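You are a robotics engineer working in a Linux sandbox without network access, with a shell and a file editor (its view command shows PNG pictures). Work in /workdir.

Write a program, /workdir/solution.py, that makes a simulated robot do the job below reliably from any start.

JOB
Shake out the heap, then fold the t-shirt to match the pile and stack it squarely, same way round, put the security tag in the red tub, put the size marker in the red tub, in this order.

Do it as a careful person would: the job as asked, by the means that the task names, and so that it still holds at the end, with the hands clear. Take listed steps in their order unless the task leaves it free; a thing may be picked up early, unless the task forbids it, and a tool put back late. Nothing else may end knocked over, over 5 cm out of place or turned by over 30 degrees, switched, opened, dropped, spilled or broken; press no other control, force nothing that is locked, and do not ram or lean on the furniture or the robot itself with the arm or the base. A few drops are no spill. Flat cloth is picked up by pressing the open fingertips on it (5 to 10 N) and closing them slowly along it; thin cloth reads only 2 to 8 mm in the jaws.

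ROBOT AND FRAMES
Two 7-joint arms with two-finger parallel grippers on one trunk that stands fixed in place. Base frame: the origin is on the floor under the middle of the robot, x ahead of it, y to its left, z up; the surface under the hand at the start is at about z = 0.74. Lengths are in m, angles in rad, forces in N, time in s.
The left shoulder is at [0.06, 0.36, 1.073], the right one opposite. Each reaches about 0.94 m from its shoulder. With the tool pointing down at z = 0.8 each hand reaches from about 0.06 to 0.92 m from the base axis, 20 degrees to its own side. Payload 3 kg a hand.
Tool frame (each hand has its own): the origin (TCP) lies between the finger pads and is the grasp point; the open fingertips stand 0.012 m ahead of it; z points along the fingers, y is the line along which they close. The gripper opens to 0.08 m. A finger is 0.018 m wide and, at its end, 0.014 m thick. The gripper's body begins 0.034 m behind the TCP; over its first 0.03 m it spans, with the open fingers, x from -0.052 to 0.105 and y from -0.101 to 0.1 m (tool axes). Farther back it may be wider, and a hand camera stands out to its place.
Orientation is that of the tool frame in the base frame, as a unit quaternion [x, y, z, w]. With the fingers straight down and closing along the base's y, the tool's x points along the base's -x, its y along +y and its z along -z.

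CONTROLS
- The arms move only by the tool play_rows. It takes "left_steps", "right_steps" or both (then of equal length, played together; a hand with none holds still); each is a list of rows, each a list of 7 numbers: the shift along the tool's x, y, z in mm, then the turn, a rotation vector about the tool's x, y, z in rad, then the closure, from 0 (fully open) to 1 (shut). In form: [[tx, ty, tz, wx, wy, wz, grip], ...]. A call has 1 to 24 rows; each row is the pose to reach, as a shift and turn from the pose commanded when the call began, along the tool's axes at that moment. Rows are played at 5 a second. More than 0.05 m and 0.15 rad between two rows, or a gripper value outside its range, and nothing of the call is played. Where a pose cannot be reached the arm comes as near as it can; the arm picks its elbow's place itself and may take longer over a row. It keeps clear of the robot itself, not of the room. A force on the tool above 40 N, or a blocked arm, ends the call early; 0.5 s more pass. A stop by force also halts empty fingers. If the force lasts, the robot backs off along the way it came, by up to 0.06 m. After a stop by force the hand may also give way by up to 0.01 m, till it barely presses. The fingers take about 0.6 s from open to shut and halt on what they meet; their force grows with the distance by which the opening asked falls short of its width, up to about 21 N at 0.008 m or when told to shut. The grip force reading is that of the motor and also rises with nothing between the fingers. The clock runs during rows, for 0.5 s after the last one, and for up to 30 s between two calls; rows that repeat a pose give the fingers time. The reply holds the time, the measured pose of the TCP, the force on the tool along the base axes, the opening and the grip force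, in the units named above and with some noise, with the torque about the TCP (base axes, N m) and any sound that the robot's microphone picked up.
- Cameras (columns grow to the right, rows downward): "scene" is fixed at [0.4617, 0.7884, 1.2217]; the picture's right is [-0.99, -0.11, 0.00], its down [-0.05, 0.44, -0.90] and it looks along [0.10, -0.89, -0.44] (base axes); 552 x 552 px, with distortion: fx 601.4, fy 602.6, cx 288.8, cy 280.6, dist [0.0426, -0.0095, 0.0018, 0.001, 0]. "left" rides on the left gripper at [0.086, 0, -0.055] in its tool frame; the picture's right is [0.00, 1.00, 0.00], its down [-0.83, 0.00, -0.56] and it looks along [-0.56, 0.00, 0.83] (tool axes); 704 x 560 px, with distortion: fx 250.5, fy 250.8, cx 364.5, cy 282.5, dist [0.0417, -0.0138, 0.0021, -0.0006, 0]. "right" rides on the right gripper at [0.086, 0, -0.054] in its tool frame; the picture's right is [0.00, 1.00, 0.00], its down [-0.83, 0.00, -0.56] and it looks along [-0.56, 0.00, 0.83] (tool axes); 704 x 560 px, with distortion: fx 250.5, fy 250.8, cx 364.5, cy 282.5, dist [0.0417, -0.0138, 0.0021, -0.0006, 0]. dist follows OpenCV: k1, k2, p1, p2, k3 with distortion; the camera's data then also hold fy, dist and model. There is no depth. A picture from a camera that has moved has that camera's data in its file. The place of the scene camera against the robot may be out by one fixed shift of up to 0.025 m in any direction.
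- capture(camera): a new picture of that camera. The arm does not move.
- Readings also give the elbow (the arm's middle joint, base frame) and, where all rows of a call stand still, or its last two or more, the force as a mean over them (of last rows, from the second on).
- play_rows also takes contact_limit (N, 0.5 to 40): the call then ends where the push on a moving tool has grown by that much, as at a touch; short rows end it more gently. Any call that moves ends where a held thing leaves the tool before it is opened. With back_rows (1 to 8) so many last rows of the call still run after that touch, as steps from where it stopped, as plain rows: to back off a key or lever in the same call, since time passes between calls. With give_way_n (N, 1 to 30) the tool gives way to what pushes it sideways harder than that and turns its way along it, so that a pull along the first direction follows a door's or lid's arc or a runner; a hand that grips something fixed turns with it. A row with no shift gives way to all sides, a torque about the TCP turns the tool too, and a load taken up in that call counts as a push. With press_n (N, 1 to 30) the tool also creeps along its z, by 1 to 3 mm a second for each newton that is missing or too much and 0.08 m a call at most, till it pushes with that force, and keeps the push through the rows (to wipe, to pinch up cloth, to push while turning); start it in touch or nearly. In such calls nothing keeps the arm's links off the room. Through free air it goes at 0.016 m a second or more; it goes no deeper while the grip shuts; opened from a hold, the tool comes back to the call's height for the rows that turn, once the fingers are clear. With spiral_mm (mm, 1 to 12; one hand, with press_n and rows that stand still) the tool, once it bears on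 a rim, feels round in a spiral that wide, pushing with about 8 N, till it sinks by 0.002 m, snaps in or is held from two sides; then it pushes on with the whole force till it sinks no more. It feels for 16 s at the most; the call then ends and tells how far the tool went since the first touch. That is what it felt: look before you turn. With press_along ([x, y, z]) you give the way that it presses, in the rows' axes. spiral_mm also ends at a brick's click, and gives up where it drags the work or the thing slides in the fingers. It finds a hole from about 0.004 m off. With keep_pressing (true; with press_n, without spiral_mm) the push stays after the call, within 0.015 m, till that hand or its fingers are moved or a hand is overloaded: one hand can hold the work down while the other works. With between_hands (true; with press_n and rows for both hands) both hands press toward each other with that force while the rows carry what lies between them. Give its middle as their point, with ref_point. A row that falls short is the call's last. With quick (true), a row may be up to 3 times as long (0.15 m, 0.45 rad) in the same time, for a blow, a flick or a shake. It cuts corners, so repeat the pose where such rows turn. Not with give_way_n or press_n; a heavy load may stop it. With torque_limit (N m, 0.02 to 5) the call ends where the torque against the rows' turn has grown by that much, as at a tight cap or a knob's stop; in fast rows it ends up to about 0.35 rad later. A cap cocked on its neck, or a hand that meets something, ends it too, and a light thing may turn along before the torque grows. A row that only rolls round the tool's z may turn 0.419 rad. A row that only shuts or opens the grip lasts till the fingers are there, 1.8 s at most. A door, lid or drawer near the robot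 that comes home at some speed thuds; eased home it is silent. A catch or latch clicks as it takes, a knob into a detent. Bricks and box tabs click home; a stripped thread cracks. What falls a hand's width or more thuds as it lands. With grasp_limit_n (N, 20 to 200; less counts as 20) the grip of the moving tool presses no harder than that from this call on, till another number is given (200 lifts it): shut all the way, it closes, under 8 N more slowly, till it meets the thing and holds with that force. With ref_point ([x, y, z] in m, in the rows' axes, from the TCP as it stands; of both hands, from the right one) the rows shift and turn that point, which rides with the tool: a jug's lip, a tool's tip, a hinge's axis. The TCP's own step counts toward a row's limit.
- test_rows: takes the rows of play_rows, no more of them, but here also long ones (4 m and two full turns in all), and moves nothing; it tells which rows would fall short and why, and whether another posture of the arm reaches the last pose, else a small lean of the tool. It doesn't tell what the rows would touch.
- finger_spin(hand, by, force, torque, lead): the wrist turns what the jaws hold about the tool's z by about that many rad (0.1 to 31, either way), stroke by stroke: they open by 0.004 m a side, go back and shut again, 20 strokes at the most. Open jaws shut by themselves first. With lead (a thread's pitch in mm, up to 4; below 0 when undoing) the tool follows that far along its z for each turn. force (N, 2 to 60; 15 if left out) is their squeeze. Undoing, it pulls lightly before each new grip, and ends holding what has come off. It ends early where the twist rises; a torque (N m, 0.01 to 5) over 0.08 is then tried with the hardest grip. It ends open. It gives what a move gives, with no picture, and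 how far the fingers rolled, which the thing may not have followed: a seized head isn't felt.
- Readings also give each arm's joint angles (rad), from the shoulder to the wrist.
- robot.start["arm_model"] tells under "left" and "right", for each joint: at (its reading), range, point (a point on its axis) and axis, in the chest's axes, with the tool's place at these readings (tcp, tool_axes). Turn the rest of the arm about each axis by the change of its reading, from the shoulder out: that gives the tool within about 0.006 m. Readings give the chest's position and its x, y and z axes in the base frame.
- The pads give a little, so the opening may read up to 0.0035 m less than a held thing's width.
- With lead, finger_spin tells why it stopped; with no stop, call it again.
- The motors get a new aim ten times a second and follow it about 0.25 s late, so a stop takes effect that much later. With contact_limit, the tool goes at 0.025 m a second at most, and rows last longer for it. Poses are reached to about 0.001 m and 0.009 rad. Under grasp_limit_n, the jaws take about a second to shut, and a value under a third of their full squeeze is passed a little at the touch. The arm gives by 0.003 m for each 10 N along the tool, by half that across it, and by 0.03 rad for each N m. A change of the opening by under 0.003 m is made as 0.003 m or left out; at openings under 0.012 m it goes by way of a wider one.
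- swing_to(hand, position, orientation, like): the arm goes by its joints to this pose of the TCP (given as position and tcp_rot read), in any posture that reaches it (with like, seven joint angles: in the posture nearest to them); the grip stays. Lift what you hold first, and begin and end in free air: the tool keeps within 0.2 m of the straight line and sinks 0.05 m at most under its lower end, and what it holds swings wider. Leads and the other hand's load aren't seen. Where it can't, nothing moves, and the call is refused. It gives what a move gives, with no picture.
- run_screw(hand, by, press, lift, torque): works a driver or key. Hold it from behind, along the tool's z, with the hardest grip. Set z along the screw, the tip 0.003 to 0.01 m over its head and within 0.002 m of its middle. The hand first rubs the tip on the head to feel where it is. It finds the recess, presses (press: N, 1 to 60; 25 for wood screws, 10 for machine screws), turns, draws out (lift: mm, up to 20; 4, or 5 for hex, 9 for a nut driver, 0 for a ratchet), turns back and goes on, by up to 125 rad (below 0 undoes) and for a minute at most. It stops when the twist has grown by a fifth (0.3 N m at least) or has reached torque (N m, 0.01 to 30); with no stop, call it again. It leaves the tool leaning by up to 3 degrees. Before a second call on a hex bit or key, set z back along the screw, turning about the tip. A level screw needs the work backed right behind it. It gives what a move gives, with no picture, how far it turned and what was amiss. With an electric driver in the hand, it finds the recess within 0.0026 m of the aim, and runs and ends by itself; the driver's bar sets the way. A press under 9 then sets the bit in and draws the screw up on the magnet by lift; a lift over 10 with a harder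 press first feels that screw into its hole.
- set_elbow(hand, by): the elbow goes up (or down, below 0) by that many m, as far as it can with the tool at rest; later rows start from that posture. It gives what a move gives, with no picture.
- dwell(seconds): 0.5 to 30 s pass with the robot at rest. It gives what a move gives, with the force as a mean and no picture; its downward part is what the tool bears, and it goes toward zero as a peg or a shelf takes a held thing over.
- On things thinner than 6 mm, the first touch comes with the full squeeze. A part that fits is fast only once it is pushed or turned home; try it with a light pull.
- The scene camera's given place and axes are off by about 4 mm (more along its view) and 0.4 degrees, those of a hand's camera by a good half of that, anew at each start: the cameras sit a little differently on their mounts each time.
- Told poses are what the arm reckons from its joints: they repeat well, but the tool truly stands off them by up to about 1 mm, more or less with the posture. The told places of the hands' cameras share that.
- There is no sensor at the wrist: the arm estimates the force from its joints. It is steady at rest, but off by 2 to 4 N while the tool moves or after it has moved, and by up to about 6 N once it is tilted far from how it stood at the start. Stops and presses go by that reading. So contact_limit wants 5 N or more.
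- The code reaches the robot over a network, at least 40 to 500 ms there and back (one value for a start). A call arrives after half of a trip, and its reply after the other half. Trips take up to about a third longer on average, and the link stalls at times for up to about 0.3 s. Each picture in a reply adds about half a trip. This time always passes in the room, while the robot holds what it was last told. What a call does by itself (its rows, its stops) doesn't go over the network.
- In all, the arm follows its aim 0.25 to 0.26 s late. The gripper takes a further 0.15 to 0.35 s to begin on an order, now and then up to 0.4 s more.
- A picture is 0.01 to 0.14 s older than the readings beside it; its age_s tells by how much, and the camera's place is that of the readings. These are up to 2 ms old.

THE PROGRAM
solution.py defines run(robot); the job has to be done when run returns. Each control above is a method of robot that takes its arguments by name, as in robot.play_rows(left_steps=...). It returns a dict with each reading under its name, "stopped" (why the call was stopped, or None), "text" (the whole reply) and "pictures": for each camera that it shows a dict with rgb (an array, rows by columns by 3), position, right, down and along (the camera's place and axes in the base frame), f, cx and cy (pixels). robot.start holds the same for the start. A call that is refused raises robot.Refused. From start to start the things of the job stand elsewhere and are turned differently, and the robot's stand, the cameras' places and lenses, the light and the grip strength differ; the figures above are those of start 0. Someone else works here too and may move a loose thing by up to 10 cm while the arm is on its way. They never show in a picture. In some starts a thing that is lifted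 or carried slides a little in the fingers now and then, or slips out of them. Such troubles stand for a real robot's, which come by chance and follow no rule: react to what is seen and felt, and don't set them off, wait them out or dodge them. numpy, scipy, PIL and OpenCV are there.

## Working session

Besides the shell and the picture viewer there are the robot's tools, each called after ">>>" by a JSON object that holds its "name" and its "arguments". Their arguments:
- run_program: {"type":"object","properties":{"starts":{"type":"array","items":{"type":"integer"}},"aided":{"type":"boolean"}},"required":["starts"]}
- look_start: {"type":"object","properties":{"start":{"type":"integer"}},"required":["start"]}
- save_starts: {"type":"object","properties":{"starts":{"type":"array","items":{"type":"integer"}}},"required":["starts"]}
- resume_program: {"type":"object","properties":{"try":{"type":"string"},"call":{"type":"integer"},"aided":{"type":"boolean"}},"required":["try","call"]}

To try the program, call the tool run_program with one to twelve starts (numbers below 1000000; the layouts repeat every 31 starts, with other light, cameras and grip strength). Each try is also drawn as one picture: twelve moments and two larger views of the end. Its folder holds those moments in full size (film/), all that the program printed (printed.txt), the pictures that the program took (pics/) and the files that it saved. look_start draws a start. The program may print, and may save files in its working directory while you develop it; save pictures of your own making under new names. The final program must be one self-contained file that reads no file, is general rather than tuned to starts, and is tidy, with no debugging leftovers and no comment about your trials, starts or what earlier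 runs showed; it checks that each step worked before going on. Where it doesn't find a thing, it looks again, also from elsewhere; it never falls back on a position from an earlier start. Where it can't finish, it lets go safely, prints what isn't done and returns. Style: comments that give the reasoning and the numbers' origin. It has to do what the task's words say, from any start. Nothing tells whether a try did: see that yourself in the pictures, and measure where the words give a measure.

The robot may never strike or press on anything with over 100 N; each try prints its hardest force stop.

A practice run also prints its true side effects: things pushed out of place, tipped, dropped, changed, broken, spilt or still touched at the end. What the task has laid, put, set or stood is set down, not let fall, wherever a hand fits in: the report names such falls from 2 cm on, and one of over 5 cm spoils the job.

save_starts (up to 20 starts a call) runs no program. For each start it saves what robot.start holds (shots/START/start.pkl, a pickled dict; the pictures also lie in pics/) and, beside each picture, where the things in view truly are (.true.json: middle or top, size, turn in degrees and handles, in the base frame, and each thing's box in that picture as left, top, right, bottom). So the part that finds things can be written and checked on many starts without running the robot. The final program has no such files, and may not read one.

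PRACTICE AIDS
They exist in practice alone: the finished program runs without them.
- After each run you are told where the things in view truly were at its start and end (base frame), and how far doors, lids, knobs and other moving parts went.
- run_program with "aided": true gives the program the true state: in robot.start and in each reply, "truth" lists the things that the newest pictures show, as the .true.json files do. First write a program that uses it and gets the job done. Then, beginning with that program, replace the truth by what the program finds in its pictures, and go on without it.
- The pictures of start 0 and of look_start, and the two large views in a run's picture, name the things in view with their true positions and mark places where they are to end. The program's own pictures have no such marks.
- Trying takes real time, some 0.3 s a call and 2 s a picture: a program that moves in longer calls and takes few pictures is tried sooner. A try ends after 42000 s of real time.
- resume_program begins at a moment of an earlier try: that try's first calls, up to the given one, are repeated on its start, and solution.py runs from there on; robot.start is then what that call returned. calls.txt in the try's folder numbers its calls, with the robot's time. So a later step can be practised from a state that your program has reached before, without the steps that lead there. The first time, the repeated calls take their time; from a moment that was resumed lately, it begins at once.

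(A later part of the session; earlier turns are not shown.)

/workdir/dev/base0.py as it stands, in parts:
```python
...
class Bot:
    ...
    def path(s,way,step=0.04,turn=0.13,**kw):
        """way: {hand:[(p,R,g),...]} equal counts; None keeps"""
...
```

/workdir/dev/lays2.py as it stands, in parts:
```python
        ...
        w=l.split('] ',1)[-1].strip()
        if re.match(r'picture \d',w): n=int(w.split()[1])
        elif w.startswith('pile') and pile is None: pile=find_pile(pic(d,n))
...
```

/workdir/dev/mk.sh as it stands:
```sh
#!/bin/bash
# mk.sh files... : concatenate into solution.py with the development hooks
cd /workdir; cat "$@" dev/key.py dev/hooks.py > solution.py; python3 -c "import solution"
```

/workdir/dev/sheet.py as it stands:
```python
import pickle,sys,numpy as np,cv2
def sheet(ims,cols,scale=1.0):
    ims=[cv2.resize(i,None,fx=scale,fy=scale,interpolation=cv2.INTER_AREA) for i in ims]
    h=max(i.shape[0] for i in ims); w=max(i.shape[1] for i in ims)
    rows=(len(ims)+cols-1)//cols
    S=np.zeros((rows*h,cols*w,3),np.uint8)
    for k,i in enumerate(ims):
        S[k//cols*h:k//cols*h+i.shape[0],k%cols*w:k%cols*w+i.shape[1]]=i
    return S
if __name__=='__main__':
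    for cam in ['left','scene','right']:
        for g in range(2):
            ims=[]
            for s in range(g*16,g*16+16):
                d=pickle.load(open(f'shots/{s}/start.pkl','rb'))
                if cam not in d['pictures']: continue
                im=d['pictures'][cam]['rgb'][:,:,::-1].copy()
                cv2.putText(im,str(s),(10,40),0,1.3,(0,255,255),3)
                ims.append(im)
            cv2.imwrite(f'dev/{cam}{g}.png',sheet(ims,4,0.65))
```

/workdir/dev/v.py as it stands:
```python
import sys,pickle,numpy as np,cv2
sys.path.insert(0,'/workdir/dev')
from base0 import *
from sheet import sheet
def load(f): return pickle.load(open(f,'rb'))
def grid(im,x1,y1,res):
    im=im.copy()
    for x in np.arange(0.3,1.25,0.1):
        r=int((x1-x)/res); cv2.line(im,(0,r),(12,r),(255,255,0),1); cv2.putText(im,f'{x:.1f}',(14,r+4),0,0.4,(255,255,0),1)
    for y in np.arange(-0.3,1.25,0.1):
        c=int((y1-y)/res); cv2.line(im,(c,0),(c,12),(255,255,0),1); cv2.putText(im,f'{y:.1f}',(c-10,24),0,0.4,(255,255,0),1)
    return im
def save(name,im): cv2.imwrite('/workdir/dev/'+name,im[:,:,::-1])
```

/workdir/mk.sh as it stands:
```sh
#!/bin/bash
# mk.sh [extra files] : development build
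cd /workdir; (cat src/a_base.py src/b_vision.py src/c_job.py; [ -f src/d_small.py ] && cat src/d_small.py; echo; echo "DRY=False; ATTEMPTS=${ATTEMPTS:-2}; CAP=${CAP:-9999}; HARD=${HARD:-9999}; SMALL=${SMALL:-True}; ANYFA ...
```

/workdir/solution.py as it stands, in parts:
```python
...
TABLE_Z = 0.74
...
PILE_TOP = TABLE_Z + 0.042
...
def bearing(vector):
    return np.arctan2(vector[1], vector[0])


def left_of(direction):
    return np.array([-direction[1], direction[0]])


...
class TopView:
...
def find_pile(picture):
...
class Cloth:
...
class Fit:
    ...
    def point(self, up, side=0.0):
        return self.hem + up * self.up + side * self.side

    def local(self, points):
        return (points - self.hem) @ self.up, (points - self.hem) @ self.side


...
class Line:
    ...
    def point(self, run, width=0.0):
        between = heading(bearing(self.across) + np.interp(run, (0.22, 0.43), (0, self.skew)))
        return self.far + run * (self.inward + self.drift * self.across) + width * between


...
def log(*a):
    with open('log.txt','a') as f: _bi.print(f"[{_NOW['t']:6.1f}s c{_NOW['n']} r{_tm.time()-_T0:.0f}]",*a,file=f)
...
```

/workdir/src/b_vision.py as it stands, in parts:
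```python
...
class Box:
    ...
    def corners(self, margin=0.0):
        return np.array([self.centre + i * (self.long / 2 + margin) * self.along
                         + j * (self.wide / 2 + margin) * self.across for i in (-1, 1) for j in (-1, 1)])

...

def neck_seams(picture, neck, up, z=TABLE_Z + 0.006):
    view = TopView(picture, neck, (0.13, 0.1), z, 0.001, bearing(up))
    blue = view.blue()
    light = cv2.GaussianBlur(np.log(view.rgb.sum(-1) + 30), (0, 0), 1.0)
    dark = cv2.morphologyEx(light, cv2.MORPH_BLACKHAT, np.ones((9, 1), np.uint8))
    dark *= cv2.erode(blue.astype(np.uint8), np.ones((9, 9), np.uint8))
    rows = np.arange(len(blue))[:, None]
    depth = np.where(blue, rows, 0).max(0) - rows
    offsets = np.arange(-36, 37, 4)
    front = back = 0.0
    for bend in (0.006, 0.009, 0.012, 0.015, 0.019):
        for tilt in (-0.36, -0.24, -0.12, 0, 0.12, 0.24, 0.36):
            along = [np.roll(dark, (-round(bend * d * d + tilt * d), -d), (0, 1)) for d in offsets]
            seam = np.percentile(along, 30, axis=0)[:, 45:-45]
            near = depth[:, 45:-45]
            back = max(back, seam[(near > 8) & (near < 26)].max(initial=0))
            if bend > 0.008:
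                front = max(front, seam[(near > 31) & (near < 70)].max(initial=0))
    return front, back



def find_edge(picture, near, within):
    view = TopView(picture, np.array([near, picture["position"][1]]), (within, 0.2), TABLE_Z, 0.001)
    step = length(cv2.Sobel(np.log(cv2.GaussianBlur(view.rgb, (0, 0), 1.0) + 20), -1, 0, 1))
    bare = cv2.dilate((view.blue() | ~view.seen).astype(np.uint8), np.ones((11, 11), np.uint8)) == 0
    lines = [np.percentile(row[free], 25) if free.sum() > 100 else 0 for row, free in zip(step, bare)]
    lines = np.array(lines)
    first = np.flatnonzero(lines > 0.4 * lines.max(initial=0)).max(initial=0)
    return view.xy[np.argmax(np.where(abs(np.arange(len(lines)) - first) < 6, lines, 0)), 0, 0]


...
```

```bash
cd /workdir && cat dev/first.py && python3 dev/first.py 041 && python3 dev/lays.py 034,036,039,040 | cut -c1-220
```

```text
import sys,glob,re,pickle,numpy as np
sys.path.insert(0,'/workdir'); sys.path.insert(0,'/workdir/dev')
from solution import *
from v import save
COL=[(255,0,0),(255,128,0),(0,255,0),(0,255,255),(255,255,0)]
def pic(d,n): return pickle.load(open(glob.glob(f'{d}/p{n:02d}_*.pkl')[0],'rb'))
ims=[]
for d in sorted(sum([glob.glob(f'/workdir/runs/{r}_start*') for r in sys.argv[1].split(',')],[])):
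    n=0; pile=None
    edge=0.47 if int(d.split('start')[1])%31==23 else 0.42
    for l in open(d+'/log.txt'):
        w=l.split('] ',1)[-1].strip()
        if w.startswith('picture'): n=int(w.split()[1])
        elif w.startswith('pile') and pile is None: pile=find_pile(pic(d,n))
        elif w.startswith('pinch l'):
            p=pic(d,n); c=Cloth(p,pile,edge); t=[t for t in p['truth'] or [] if t['name']=='blue t-shirt']
            start=np.array([0.56,min(pile.corners()[:,1].max()+0.06,0.3)]); rel=start+0.43*unit(np.array([0.1,1]))
            v=TopView(p,c.points.mean(0)-[0,0.03],(0.16,0.16),0.745,0.0014); im=v.rgb.astype(np.uint8).copy()
            px=lambda q:tuple(int(k) for k in ((np.array(q[:2])-v.xy[0,0])/v.cell)[::-1])
            for k,q in enumerate(t[0]['own_corners']+[t[0]['neck']] if t else []): cv2.circle(im,px(q),3,COL[k],-1)
            cv2.circle(im,px(c.best(0.5*c.outline[:,0]-c.cover-(length(c.outline-rel)<0.1))),6,(255,255,255),1)
            cv2.circle(im,px(c.best(-c.cover-(length(c.outline-rel)<0.1))),9,(0,0,0),1)
            im=im[::-1,::-1].copy(); cv2.putText(im,d[-11:].replace('_start',':').strip('/')+' '+w[8:],(3,14),0,0.4,(0,0,0),1); ims.append(im); break
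while len(ims)%8: ims.append(ims[0]*0)
save('o.png',np.vstack([np.hstack(ims[k:k+8]) for k in range(0,len(ims),8)]))
034:0  ||R=s3:0g2.7 L=s2:0/h1:5g4.1 OK
034:1  ||R=s2:1g2.5 L=s3:1/h0:5g2.8 OK
034:11  ||R=s2:1/n:6g2.1 L=s3:1/h0:6g2.1 OK
034:14  ||R=s2:0g2.1 L=s3:1/h0:4g4.2 OK
034:23  ||R=s3:0/h0:7g3.1 L=h1:4g2.8 D=s2:1@0.26 ||R=n:5g3.8 L=h0:0/h1:1g3.5 D=h0:4@0.29
034:24  ||R=n:2g2.6 L=h0:1/h1:5g2.9 D=h1:3@0.29 L=h1:1g2.2 D=h0:1@0.34
034:26  ||R=s2:1g2.4 L=s3:0/h0:3g3.7 OK
034:3  ||R=s3:0/h0:6g4.1 L=s2:1/h1:7g2.6 OK
034:4  ||R=s3:0g3.4 L=h1:5g2.7 D=s2:1@0.28
034:5  ||R=s3:1/h0:7g1.8 L=h1:4g2.5 D=s2:1@0.28 L=s2:1g1.9 OK
034:7  ||R=s3:0g2.3 L=s2:0/h1:5g2.3 OK
034:9  ||R=s3:0g3.5 L=s2:1/h1:5g4.1 D=h1:4@0.35 L=h1:2g2.9 D=s2:1@0.33
036:0  ||R=s3:1g3.1 L=h1:2g4.1 D=s2:1@0.32 L=s2:0g2.4 OK
036:1  ||R=s2:1g2.0 L=s3:1/h0:4g4.5 OK
036:11  ||R=s2:1/n:6g1.4 L=s3:1g2.4 OK
036:14  ||R=s2:0g2.1 L=h0:0g3.8 D=s3:1@0.31 L=s3:1g1.8 OK
036:16  ||R=s3:0g2.4 L=s2:1/h1:6g2.4 OK
036:2  ||R=s3:0g2.2 L=h1:1g3.1 D=s2:1@0.31 L=s2:1g2.4 OK
036:20  ||R=s3:1/n:7g2.2 L=h1:1g2.9 D=s2:1@0.32 L=s2:1g2.0 OK
036:26  ||R=s2:1/n:6g2.4 L=s3:1g3.7 OK
036:3  ||R=s2:1/n:5g3.3 L=h0:0g3.0 D=s3:1@0.29 L=s3:1g2.2 OK
036:5  ||R=s3:1/h0:7g3.4 L=h1:2g3.3 D=s2:1@0.26 L=s2:1g2.1 OK
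036:7  ||R=s3:0g2.3 L=h1:2g4.0 D=s2:1@0.30 L=s2:1g2.6 OK
036:9  ||R=s3:1/h0:7g3.2 L=h1:6g3.8 D=s2:1@0.28
039:32  ||R=s3:0g3.4 L=h1:3g3.8 D=s2:0@0.26 L=s2:1g3.0 OK ||R=s2:1g3.4 L=h0:1g3.8 D=s3:1@0.30 L=s3:0g3.4 OK
039:34  ||R=s3:0/h0:6g3.8 L=h1:7g2.5 D=s2:1@0.27 ||R=n:4g2.1 L=h0:4/h1:6g3.0 D=h1:6@0.28 ||R=s3:8g3.0 L=h1:1g2.7 D=s2:1@0.20
039:35  ||R=s3:1g2.6 L=h1:3g2.6 D=s2:1@0.29 ||R=n:5g2.2 L=h1:0/h0:2g3.2 D=h0:2@0.32 L=h0:1g2.9 D=h1:5@0.26 ||R=s3:0g2.9 L=h1:1/s2:7g3.8 D=s2:1@0.32 L=s2:0g2.6 OK
039:38  ||R=s3:1/n:7g2.9 L=s2:0/h1:6g4.1 OK ||R=s2:1g2.4 L=h0:1g3.1 D=s3:1@0.30 L=s3:0g2.6 OK
039:42  ||R=s3:1g2.8 L=h1:1g3.9 D=s2:2@0.31 L=s2:0g3.1 OK ||R=s2:2g3.6 L=h0:1/s3:1g3.6 D=s3:1@0.24
039:44  ||R=s2:1/n:6g4.0 L=s3:1/h0:5g2.5 OK
039:45  ||R=s2:1/n:6g2.8 L=h0:1g3.5 D=s3:1@0.28 ||R=n:4g2.2 L=h1:2/h0:5g3.1 D=h1:1@0.33 L=h1:1g3.1 D=h0:1@0.29 ||R=n:1/s3:7g2.1 L=h1:0g4.2 D=h0:1@0.28 L=h0:1g2.9 D=h1:3@0.29
039:47  ||R=s3:0g2.5 L=s2:1g3.1 OK ||R=s2:1g4.0 L=h0:1g3.4 D=s3:1@0.28 ||R=s3:2g3.1 L=h1:1g5.0 D=s2:1@0.24
039:54  ||R=s2:1/n:6g2.6 L=h0:2g4.0 D=s3:1@0.32 L=s3:0g4.0 OK
039:55  ||R=s3:1g3.6 L=h1:1g4.0 D=s2:1@0.31 L=s2:0g2.5 OK ||R=s2:2g4.0 L=h0:1/s3:3g3.6 D=s3:1@0.29 L=s3:2g4.3 OK
039:57  ||R=s2:0g2.6 L=s3:1/h0:2g4.1 OK
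039:58  ||R=s3:0g2.6 L=h1:2g3.3 D=s2:1@0.31 L=s2:0g2.6 OK ||R=s2:2g4.1 L=s3:1/h0:3g4.1 OK
040:62  ||R=s3:0g2.4 L=h1:1/s2:6g3.0 D=s2:1@0.30 L=s2:1g2.7 OK
040:63  ||R=s2:1g2.6 L=s3:1/h0:3g3.8 OK
040:64  ||R=s3:0g2.4 L=s2:1/h1:5g3.0 OK
040:65  ||R=s2:1/n:6g2.6 L=s3:1/h0:4g2.9 OK
040:66  ||R=s2:1/n:6g2.9 L=s3:1/h0:2g2.9 OK
040:69  ||R=s3:0g2.6 L=h1:4/s2:6g3.3 D=s2:1@0.34 L=s2:0g3.0 OK
040:73  ||R=s2:0/n:7g2.4 L=s3:1/h0:5g3.9 OK
040:75  ||R=s2:1g2.8 L=s3:0g4.0 OK
040:76  ||R=s2:1/n:6g2.9 L=s3:1/h0:5g3.6 OK
040:78  ||R=s3:0g2.5 L=h1:1g4.3 D=s2:1@0.29 L=s2:0g2.9 OK
040:82  ||R=s3:1g2.6 L=h1:1g2.9 D=s2:1@0.31 L=s2:1g2.6 OK
040:88  ||R=s2:1/n:5g4.0 L=s3:1/h0:7g3.4 OK
```

View /workdir/dev/o.png

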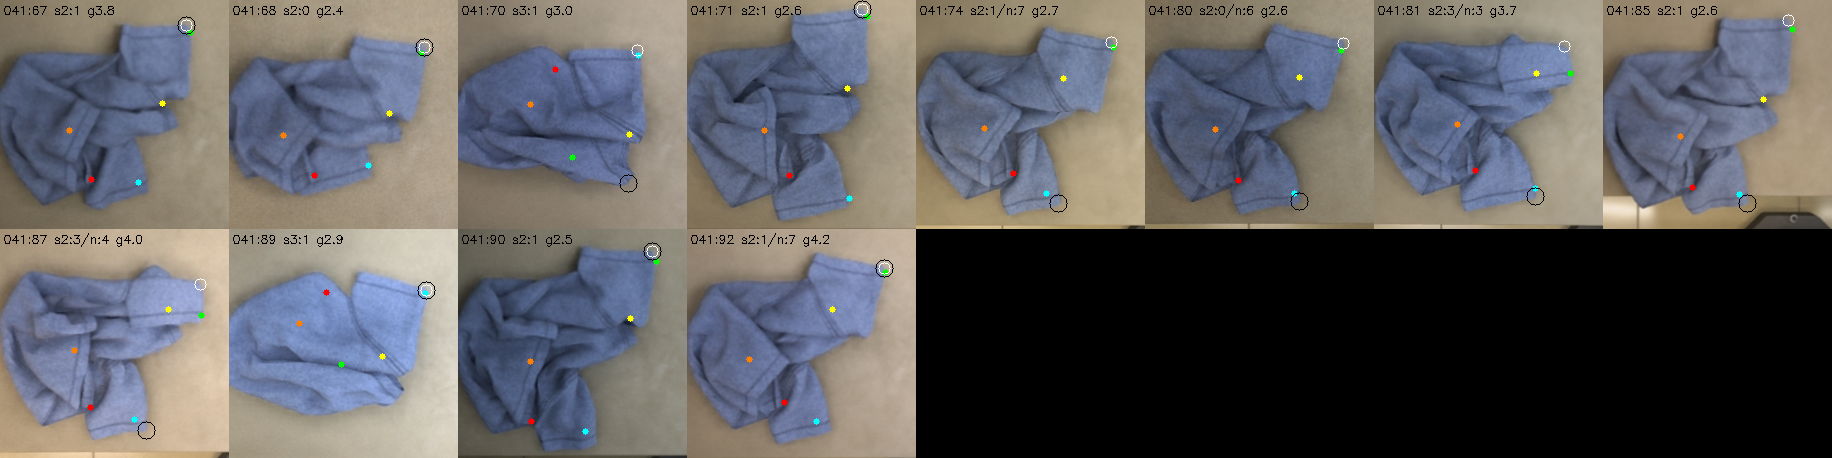

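```bash
cd /workdir && cat dev/half.py; cat dev/ends.py; python3 dev/half.py 041 2>&1 | tail -20
```

```text
import sys,glob,re,pickle,numpy as np
sys.path.insert(0,'/workdir')
from solution import *
L=Line([0.70,0.25],2.678,0,skew=0.3)
for st in sys.argv[2].split(','):
    d=f'/workdir/runs/{sys.argv[1]}_start{st}'
    n=0
    for l in open(d+'/log.txt'):
        w=l.split('] ',1)[-1]
        if w.startswith('picture'): n=int(w.split()[1]); continue
        if w.startswith('fit') or w.startswith('profile'):
            p=pickle.load(open(glob.glob(f'{d}/p{n:02d}_*.pkl')[0],'rb'))
            t=[t for t in p['truth'] if t['name']=='blue t-shirt']
            if t:
                C=np.array(t[0]['own_corners']+[t[0]['neck']])
                R=np.stack([(C[:,:2]-L.far)@L.inward,(C[:,:2]-L.far)@L.across,C[:,2]],1)
                print(st,n,' '.join(f'({a:.3f},{b:.3f},{c:.3f})' for a,b,c in R[[0,1,4]]),w.strip()[:36])
import sys,glob,re; sys.path.insert(0,'/workdir/dev'); sys.path.insert(0,'/workdir')
from seq import *
# ends.py run spec [cols] [starts]: one tile per start
run=sys.argv[1]; ims=[]; cols=int(sys.argv[3]) if len(sys.argv)>3 else 5
for d in sorted(glob.glob(f'/workdir/runs/{run}_start*'),key=lambda d:int(d.split('start')[1])):
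    st=d.split('start')[1]
    if len(sys.argv)>4 and st not in sys.argv[4].split(','): continue
    for k in sys.argv[2].split(','):
        raw,word,off=re.match(r'(@?)([a-zA-Z_]+)([-+]\d+)?',k).groups(); n=hit=0
        for l in open(d+'/log.txt'):
            w=l.split('] ',1)[-1]
            if w.startswith('picture'): n=int(w.split()[1])
            elif w.startswith(word.replace('_',' ')): hit=n
        f=glob.glob(f'{d}/p{hit+int(off or 0):02d}_*.pkl') if hit else []
        if f: ims.append(cv2.resize(load(f[0])['rgb'][60:520,130:590],(330,330),interpolation=cv2.INTER_AREA) if raw else tile(f[0],pile_truth(st)))
while len(ims)%cols: ims.append(ims[0]*0)
save('o.png',np.vstack([np.hstack(ims[k:k+cols]) for k in range(0,len(ims),cols)]))
Traceback (most recent call last):
  File "/workdir/dev/half.py", line 5, in <module>
    for st in sys.argv[2].split(','):
              ~~~~~~~~^^^
IndexError: list index out of range
```

View /workdir/dev/o.png

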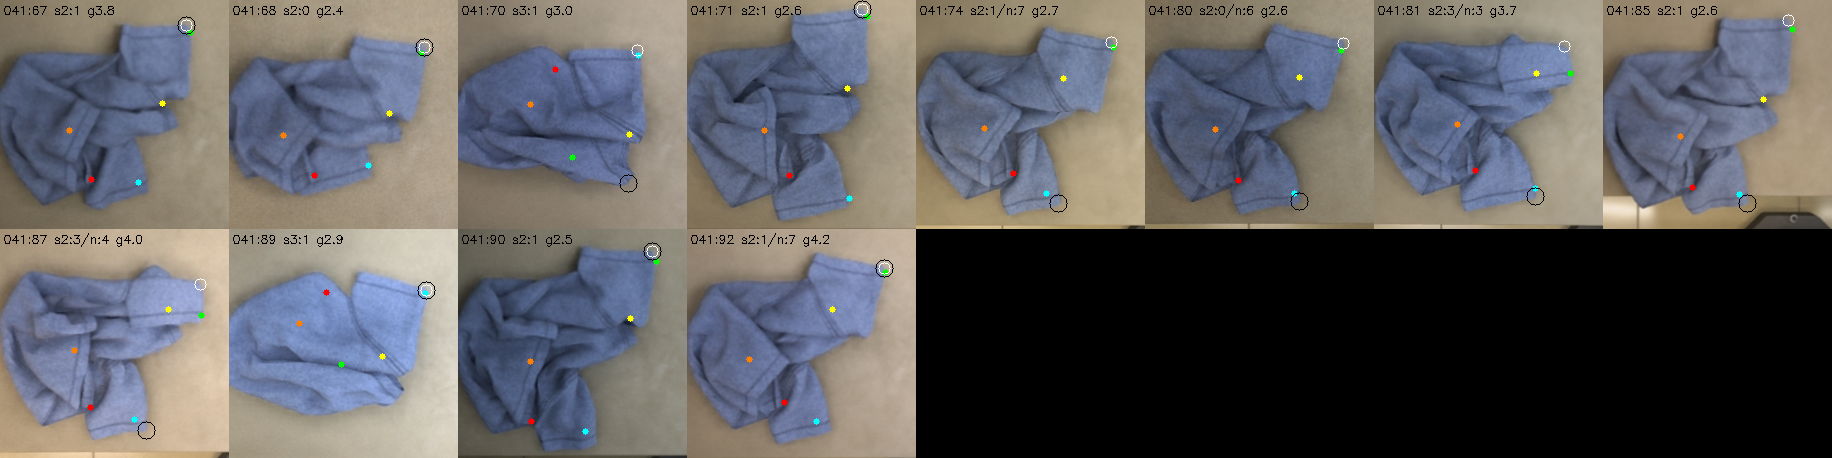

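```bash
cd /workdir && cat > dev/collar.py <<'E'
import sys,glob,re,pickle,numpy as np
sys.path.insert(0,'/workdir'); sys.path.insert(0,'/workdir/dev')
from solution import *
from v import save
def pic(d,n): return pickle.load(open(glob.glob(f'{d}/p{n:02d}_*.pkl')[0],'rb'))
ims=[]
for d in sorted(sum([glob.glob(f'/workdir/runs/{r}_start*') for r in sys.argv[1].split(',')],[])):
    n=hit=0; pile=None
    edge=0.47 if int(d.split('start')[1])%31==23 else 0.42
    for l in open(d+'/log.txt'):
        w=l.split('] ',1)[-1].strip()
        if w.startswith('picture'): n=int(w.split()[1])
        elif w.startswith('pile') and pile is None: pile=find_pile(pic(d,n))
        elif w.startswith('fit'): hit=n
    if not hit: continue
    p=pic(d,hit); c=Cloth(p,pile,edge); t=[t for t in p['truth'] or [] if t['name']=='blue t-shirt']
    fit=Fit(c, half_template, np.pi + np.arange(-0.7, 0.4, 0.02), 0.08)
    up,side=fit.local(c.points); size=up[abs(side)<0.09].max()
    res=[]
    for dd in (0.012,0.018,0.024):
        s=side[(abs(side)<0.09)&(up>size-dd)]; res.append((round((s.min()+s.max())/2,3),round(np.ptp(s),3)))
    tips=[side[np.argmax(np.where((sg*side>0.02)&(sg*side<0.09),up+0.15*sg*side,0))] for sg in (1,-1)]
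    print(d[-11:],np.round(fit.local(np.array(t[0]['neck'][:2])),3) if t else '',round(size,3),np.array(res).ravel(),np.round(tips,3),round(np.mean(tips),3))
    v=TopView(p,fit.point(0.11),(0.15,0.26),0.745,0.0015,bearing(fit.up)); im=v.rgb.astype(np.uint8).copy()
    cv2.line(im,(173,0),(173,200),(255,255,255),1); cv2.putText(im,d[-3:],(3,14),0,0.4,(0,0,0),1); ims.append(im)
while len(ims)%4: ims.append(ims[0]*0)
save('o.png',np.vstack([np.hstack(ims[k:k+4]) for k in range(0,len(ims),4)]))
E
python3 dev/collar.py 041
```

```text
041_start67 [ 0.222 -0.012] 0.235 [-0.001  0.106  0.006  0.129  0.01   0.151] [ 0.038 -0.054] -0.008
041_start68 [0.218 0.002] 0.232 [0.007 0.118 0.011 0.144 0.006 0.168] [ 0.051 -0.045] 0.003
041_start70 [ 0.212 -0.003] 0.227 [0.011 0.12  0.015 0.14  0.01  0.16 ] [ 0.051 -0.045] 0.003
041_start71 [ 0.216 -0.001] 0.224 [0.006 0.124 0.006 0.148 0.003 0.174] [ 0.046 -0.052] -0.003
041_start74 [ 0.211 -0.   ] 0.219 [0.005 0.119 0.005 0.146 0.001 0.176] [ 0.043 -0.042] 0.0
041_start80 [ 0.215 -0.002] 0.224 [0.005 0.118 0.007 0.142 0.005 0.17 ] [ 0.05 -0.05] -0.0
041_start85 [0.212 0.002] 0.216 [0.008 0.126 0.009 0.156 0.003 0.173] [ 0.05  -0.048] 0.001Traceback (most recent call last):
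  File "/workdir/dev/collar.py", line 12, in <module>
    if w.startswith('picture'): n=int(w.split()[1])
                                  ~~~^^^^^^^^^^^^^^
ValueError: invalid literal for int() with base 10: '='
```

View /workdir/dev/o.png

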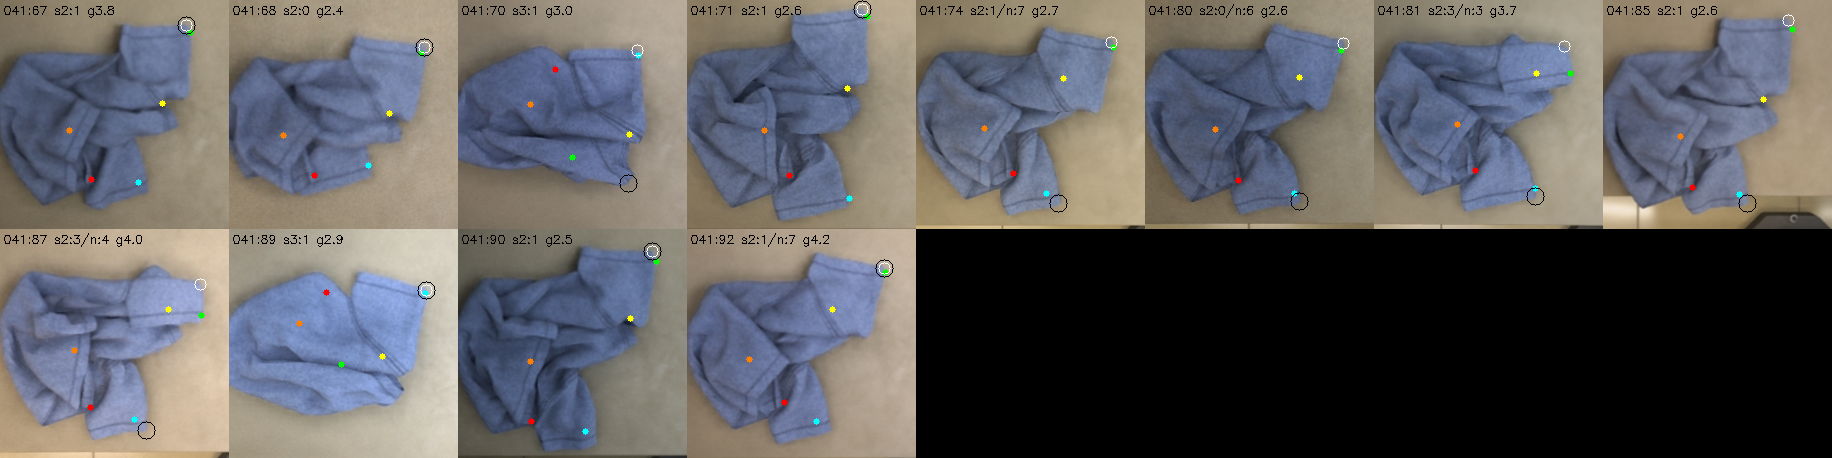

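```bash
cd /workdir && sed -i "s/if w.startswith('picture'): n=/if re.match(r'picture \\\\d',w): n=/" dev/collar.py dev/first.py dev/ends.py && python3 dev/collar.py 041 | tail -3; grep -h -E "profile|packet|stack|end " runs/041_start{67,68,70,71,74,80,85,89,90,92}/log.txt | cut -d']' -f2- | cut -c1-330 | grep -v "^ end" | head -70
```

```text
041_start89 [0.206 0.003] 0.22 [0.008 0.12  0.006 0.14  0.004 0.172] [ 0.054 -0.046] 0.004
041_start90 [ 0.22  -0.002] 0.234 [0.    0.118 0.006 0.15  0.004 0.171] [ 0.042 -0.054] -0.006
041_start92 [0.216 0.001] 0.228 [0.005 0.114 0.008 0.139 0.008 0.163] [ 0.049 -0.048] 0.001
 profile 1 0.138 0.087 [96, 100, 101, 100]
 profile -1 0.12 0.071 [69, 72, 71, 71]
 packet 0.016 skew -0.1 size 0.215 0.173 off [0.084 0.036] edge 0.418
 packet 0.038 skew 0.02 size 0.196 0.176 off [-0.003 -0.005] edge 0.417
 packet gaps 0.0097 0.0074
 stack 0.019 0.231 0.186 0.92 seam 0.081
 profile 1 0.164 0.087 [108, 109, 110, 111]
 profile -1 0.124 0.061 [69, 73, 73, 70]
 packet 0.01 skew -0.16 size 0.225 0.177 off [0.086 0.054] edge 0.417
 packet 0.023 skew -0.02 size 0.2 0.18 off [-0.01   0.003] edge 0.418
 packet 0.018 skew 0.02 size 0.202 0.18 off [-0.    -0.001] edge 0.418
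 packet gaps 0.01 0.0077
 stack 0.019 0.242 0.193 0.89 seam 0.072
 profile 1 0.152 0.087 [95, 96, 95, 94]
 profile -1 0.159 0.076 [87, 92, 92, 92]
 packet 0.006 skew -0.02 size 0.22 0.184 off [0.094 0.047] edge 0.42
 packet 0.026 skew 0.02 size 0.206 0.187 off [-0.008 -0.001] edge 0.419
 packet gaps 0.0083 0.0083
 stack 0.024 0.23 0.21 0.88 seam 0.102
    if job.fold_and_stack() and SMALL:
  File "solution.py", line 1014, in fold_and_stack
    self.stack()
  File "solution.py", line 991, in stack
    self.check_stack()
  File "solution.py", line 944, in check_stack
 profile 1 0.153 0.087 [88, 92, 92, 90]
 profile -1 0.106 0.08 [86, 88, 88, 90]
 packet 0.012 skew -0.02 size 0.216 0.176 off [0.102 0.103] edge 0.424
 packet 0.03 skew -0.02 size 0.196 0.177 off [-0.006  0.003] edge 0.424
 packet gaps 0.0078 0.007
 stack 0.018 0.213 0.2 0.9 seam 0.109
 profile 1 0.154 0.087 [99, 101, 101, 99]
 profile -1 0.114 0.071 [76, 79, 78, 76]
 packet 0.023 skew -0.18 size 0.21 0.173 off [0.094 0.048] edge 0.418
 packet 0.048 skew 0.02 size 0.187 0.171 off [-0.003  0.003] edge 0.417
 packet gaps 0.0102 0.0072
 stack 0.013 0.227 0.176 0.9 seam 0.095
 profile 1 0.159 0.087 [94, 96, 98, 96]
 profile -1 0.11 0.074 [94, 94, 94, 94]
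 packet 0.012 skew -0.02 size 0.209 0.189 off [0.099 0.115] edge 0.421
 packet 0.034 skew 0.02 size 0.193 0.187 off [-0.003 -0.001] edge 0.42
 packet gaps 0.008 0.0083
 stack 0.029 0.219 0.208 0.9 seam 0.097
 profile 1 0.158 0.087 [87, 89, 90, 89]
 profile -1 0.105 0.082 [93, 95, 97, 97]
 packet 0.02 skew -0.06 size 0.205 0.184 off [0.099 0.035] edge 0.474
 packet 0.042 skew -0.02 size 0.188 0.183 off [-0.003  0.003] edge 0.474
 packet gaps 0.0029 0.0089
 stack 0.059 0.244 0.216 0.8 seam 0.11
 profile 1 0.165 0.087 [90, 92, 92, 86]
 profile -1 0.102 0.08 [71, 76, 78, 76]
 packet 0.044 skew -0.02 size 0.204 0.167 off [0.107 0.123] edge 0.417
 packet 0.049 skew 0.04 size 0.188 0.169 off [-0.004 -0.003] edge 0.419
 packet gaps 0.0086 0.0083
 stack 0.021 0.212 0.193 0.89 seam 0.093
 profile 1 0.153 0.087 [93, 93, 92, 91]
 profile -1 0.114 0.078 [80, 83, 83, 82]
 packet 0.014 skew -0.1 size 0.226 0.176 off [0.08 0.04] edge 0.419
 packet 0.019 skew 0.02 size 0.204 0.178 off [-0.008 -0.001] edge 0.42
 packet 0.014 skew 0.02 size 0.207 0.18 off [-0.002 -0.005] edge 0.42
 packet gaps 0.009 0.0079
 stack 0.014 0.239 0.195 0.89 seam 0.093
 profile 1 0.15 0.087 [90, 91, 93, 90]
 profile -1 0.107 0.079 [87, 91, 90, 90]
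 packet 0.014 skew -0.12 size 0.213 0.176 off [0.09  0.054] edge 0.417
 packet 0.027 skew 0.02 size 0.194 0.179 off [-0.006 -0.001] edge 0.419
 packet gaps 0.009 0.0082
 stack 0.016 0.223 0.191 0.92 seam 0.087
```

View /workdir/dev/o.png

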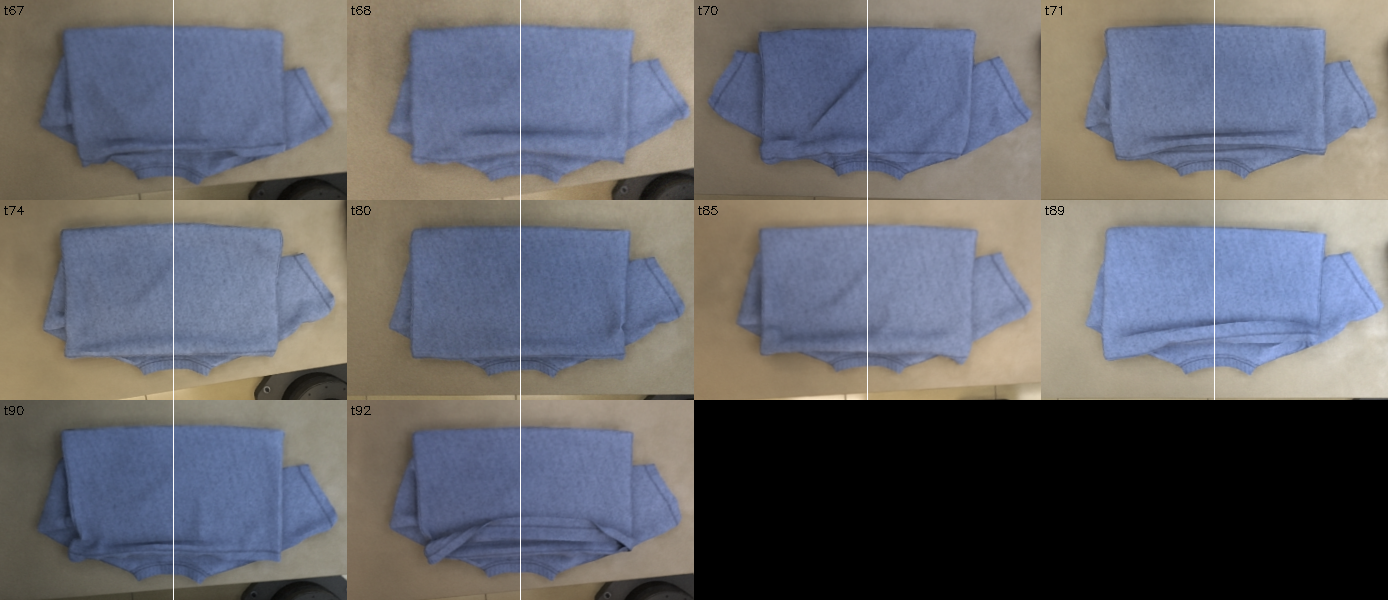

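```bash
cd /workdir && for s in 67 68 71 74 80 89 90 92; do echo -n "$s: "; awk '/ fit /{f=1} f&&/picture/{printf "%s ", $NF}' runs/041_start$s/log.txt | cut -c1-110; done; grep -h " end " runs/041_start{67,74,92}/log.txt | cut -c1-420; python3 - <<'E'
import pickle,glob
f=sorted(glob.glob('/workdir/runs/041_start74/p*_scene.pkl'))[-1]
p=pickle.load(open(f,'rb'))
for t in p['truth']:
    if 'shirt' in t['name']: print(t)
E
```

```text
67: 0.77 0.779 0.794 0.794 0.794 0.79 0.79 0.803 1.065 0.836 0.822 0.822 0.822 0.822 0.822 0.822 0.822 0.822 0.822
68: 0.766 0.778 0.792 0.792 0.792 0.788 0.787 0.787 0.813 1.077 0.85 0.822 0.822 0.822 0.822 0.822 0.822 0.822 0.8
71: 0.769 0.768 0.789 0.788 0.788 0.788 0.788 0.788 0.801 1.053 0.834 0.834 0.834 0.834 0.834 0.834 0.834 0.834 0.
74: 0.774 0.787 0.786 0.786 0.786 0.786 0.786 0.811 1.067 0.839 0.83 0.83 0.83 0.83 0.83 0.83 0.83 0.83 0.83 0.83 
80: 0.764 0.764 0.782 0.782 0.782 0.782 0.782 0.782 0.818 1.067 0.835 0.83 0.83 0.83 
89: 0.779 0.779 0.788 0.793 0.793 0.793 0.793 0.793 0.809 1.08 0.853 0.828 0.828 0.828 0.828 0.828 0.828 0.828 0.8
90: 0.772 0.777 0.786 0.786 0.786 0.785 0.784 0.784 0.81 1.075 0.849 0.829 0.829 0.829 0.829 0.829 0.829 0.829 0.8
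92: 0.77 0.779 0.784 0.784 0.784 0.782 0.782 0.805 1.067 0.84 0.827 0.827 0.827 0.827 0.827 0.827 0.827 0.827 0.82
[ 273.8s c117 r3048] end {'own_corners': [[0.671, 0.108, 0.801], [0.643, 0.027, 0.795], [0.607, 0.085, 0.793], [0.576, 0.132, 0.782]], 'neck': [0.679, 0.094, 0.798], 'corners': [[0.462, 0.014, 0.792], [0.649, -0.024, 0.794], [0.675, 0.159, 0.791], [0.471, 0.151, 0.8]], 'top_z': 0.822}
[ 217.2s c106 r1939] end {'own_corners': [[0.653, 0.131, 0.786], [0.627, 0.077, 0.783], [0.551, 0.149, 0.802], [0.581, 0.166, 0.782]], 'neck': [0.661, 0.135, 0.809], 'corners': [[0.492, 0.196, 0.809], [0.465, 0.037, 0.807], [0.648, 0.043, 0.798], [0.666, 0.203, 0.791]], 'top_z': 0.83}
[ 225.6s c106 r2119] end {'own_corners': [[0.657, 0.143, 0.791], [0.637, 0.026, 0.79], [0.57, 0.122, 0.801], [0.594, 0.112, 0.782]], 'neck': [0.662, 0.086, 0.783], 'corners': [[0.463, 0.021, 0.794], [0.64, -0.007, 0.792], [0.658, 0.175, 0.8], [0.467, 0.189, 0.8]], 'top_z': 0.827}
{'name': 'blue t-shirt', 'centre': [0.559, 0.124, 0.799], 'corners': [[0.492, 0.196, 0.809], [0.465, 0.037, 0.807], [0.648, 0.043, 0.798], [0.666, 0.203, 0.791]], 'top_z': 0.83, 'own_corners': [[0.653, 0.131, 0.786], [0.627, 0.077, 0.783], [0.551, 0.149, 0.802], [0.581, 0.166, 0.782]], 'lies_open': 0.23, 'neck': [0.661, 0.135, 0.809]}
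```

```bash
cd /workdir && cp src/b_vision.py dev/b_vision_041.py && python3 - <<'E'
import re
s=open('src/b_vision.py').read()
a=s.index('def neck_seams'); b=s.index('def find_edge')
s=s[:a]+'''def front_neckline(picture, neck, up, z=TABLE_Z + 0.006):
    view = TopView(picture, neck, (0.13, 0.1), z, 0.001, bearing(up))
    blue = view.blue()
    light = cv2.GaussianBlur(np.log(view.rgb.sum(-1) + 30), (0, 0), 1.0)
    dark = cv2.morphologyEx(light, cv2.MORPH_BLACKHAT, np.ones((9, 1), np.uint8))
    dark *= cv2.erode(blue.astype(np.uint8), np.ones((9, 9), np.uint8))
    rows = np.arange(len(blue))[:, None]
    depth = np.where(blue, rows, 0).max(0) - rows
    seam = np.zeros_like(dark)
    for bend in (0.009, 0.012, 0.015, 0.019):
        for tilt in np.linspace(-0.36, 0.36, 7):
            along = [np.roll(dark, (-round(bend * d * d + tilt * d), -d), (0, 1)) for d in range(-36, 37, 4)]
            seam = np.maximum(seam, np.percentile(along, 30, axis=0))
    seam *= (depth > 31) & (depth < 70) & (abs((view.xy - neck) @ left_of(up)) < 0.055)
    return seam.max(), view.xy.reshape(-1, 2)[seam.argmax()]


'''+s[b:]
open('src/b_vision.py','w').write(s)
E
./mk.sh; cat > dev/neckpos.py <<'E'
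import sys,glob,re,pickle,numpy as np
sys.path.insert(0,'/workdir'); sys.path.insert(0,'/workdir/dev')
from solution import *
from v import save
def pic(d,n): return pickle.load(open(glob.glob(f'{d}/p{n:02d}_*.pkl')[0],'rb'))
ims=[]
for d in sorted(sum([glob.glob(f'/workdir/runs/{r}_start*') for r in sys.argv[1].split(',')],[])):
    n=0; pile=None
    for l in open(d+'/log.txt'):
        w=l.split('] ',1)[-1].strip()
        if re.match(r'picture \d',w): n=int(w.split()[1])
        elif w.startswith('pile ['): pile=find_pile(pic(d,n))
        elif w.startswith('stack 0'):
            p=pic(d,n); neck=pile.centre+0.07*pile.along
            s,xy=front_neckline(p,neck,pile.along,PILE_TOP+0.025)
            t=[t for t in p['truth'] or [] if t['name']=='blue t-shirt']
            loc=lambda q:np.round([(q-pile.centre)@pile.along,(q-pile.centre)@pile.across],3)
            print(d[-11:],w,'|',round(float(s),3),loc(xy),loc(np.array(t[0]['neck'][:2])) if t else '')
            v=TopView(p,pile.centre,(0.15,0.13),PILE_TOP+0.025,0.001,bearing(pile.along)); im=v.rgb.astype(np.uint8).copy()
            px=lambda q:tuple(int(k) for k in ((np.array(q[:2])-v.xy[0,0])@v.axes.T/v.cell)[::-1])
            cv2.circle(im,px(xy),4,(255,0,0),1); c=pile.corners(); cv2.rectangle(im,px(c[0]),px(c[3]),(255,255,255),1)
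            im=im[::-1,::-1].copy(); cv2.putText(im,d[-11:],(3,14),0,0.4,(0,0,0),1); ims.append(im)
while len(ims)%6: ims.append(ims[0]*0)
save('o.png',np.vstack([np.hstack(ims[k:k+6]) for k in range(0,len(ims),6)]))
E
python3 dev/neckpos.py 040,041
```

```text
040_start62 stack 0.045 0.24 0.235 0.81 seam 0.117 | 0.116 [ 0.042 -0.014] [0.041 0.004]
040_start63 stack 0.074 0.32 0.226 0.69 seam 0.146 | 0.134 [0.059 0.01 ] [ 0.064 -0.003]
040_start64 stack 0.044 0.254 0.197 0.83 seam 0.137 | 0.15 [ 0.063 -0.016] [0.044 0.005]
040_start65 stack 0.067 0.245 0.243 0.75 seam 0.076 | 0.069 [0.049 0.007] [0.066 0.009]
040_start66 stack 0.061 0.259 0.257 0.69 seam 0.067 | 0.079 [0.025 0.001] [0.092 0.009]
040_start69 stack 0.013 0.218 0.208 0.87 seam 0.073 | 0.064 [ 0.058 -0.028] [ 0.08  -0.004]
040_start75 stack 0.046 0.238 0.218 0.8 seam 0.103 | 0.109 [0.034 0.014] [0.101 0.012]
040_start76 stack 0.062 0.243 0.242 0.74 seam 0.092 | 0.089 [0.039 0.013] [0.1   0.006]
040_start78 stack 0.019 0.232 0.2 0.9 seam 0.009 | 0.007 [ 0.025 -0.009] [0.073 0.001]
040_start82 stack 0.023 0.218 0.203 0.89 seam 0.045 | 0.044 [ 0.057 -0.041] [0.081 0.001]
040_start88 stack 0.085 0.269 0.256 0.69 seam 0.068 | 0.066 [ 0.028 -0.004] [ 0.092 -0.008]
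041_start67 stack 0.019 0.231 0.186 0.92 seam 0.081 | 0.086 [0.032 0.02 ] [0.099 0.031]
041_start68 stack 0.019 0.242 0.193 0.89 seam 0.072 | 0.074 [0.04  0.012] [0.101 0.013]
041_start70 stack 0.024 0.23 0.21 0.88 seam 0.102 | 0.102 [ 0.04  -0.004] [0.104 0.003]
041_start71 stack 0.018 0.213 0.2 0.9 seam 0.109 | 0.093 [ 0.043 -0.016] [ 0.085 -0.008]
041_start74 stack 0.013 0.227 0.176 0.9 seam 0.095 | 0.096 [0.038 0.011] [0.096 0.017]
041_start80 stack 0.029 0.219 0.208 0.9 seam 0.097 | 0.096 [0.026 0.016] [0.088 0.009]
041_start85 stack 0.059 0.244 0.216 0.8 seam 0.11 | 0.115 [ 0.027 -0.01 ] [ 0.055 -0.014]
041_start89 stack 0.021 0.212 0.193 0.89 seam 0.093 | 0.09 [0.035 0.004] [0.095 0.009]
041_start90 stack 0.014 0.239 0.195 0.89 seam 0.093 | 0.094 [0.039 0.024] [0.094 0.018]
041_start92 stack 0.016 0.223 0.191 0.92 seam 0.087 | 0.09 [ 0.039 -0.014] [ 0.104 -0.009]
```

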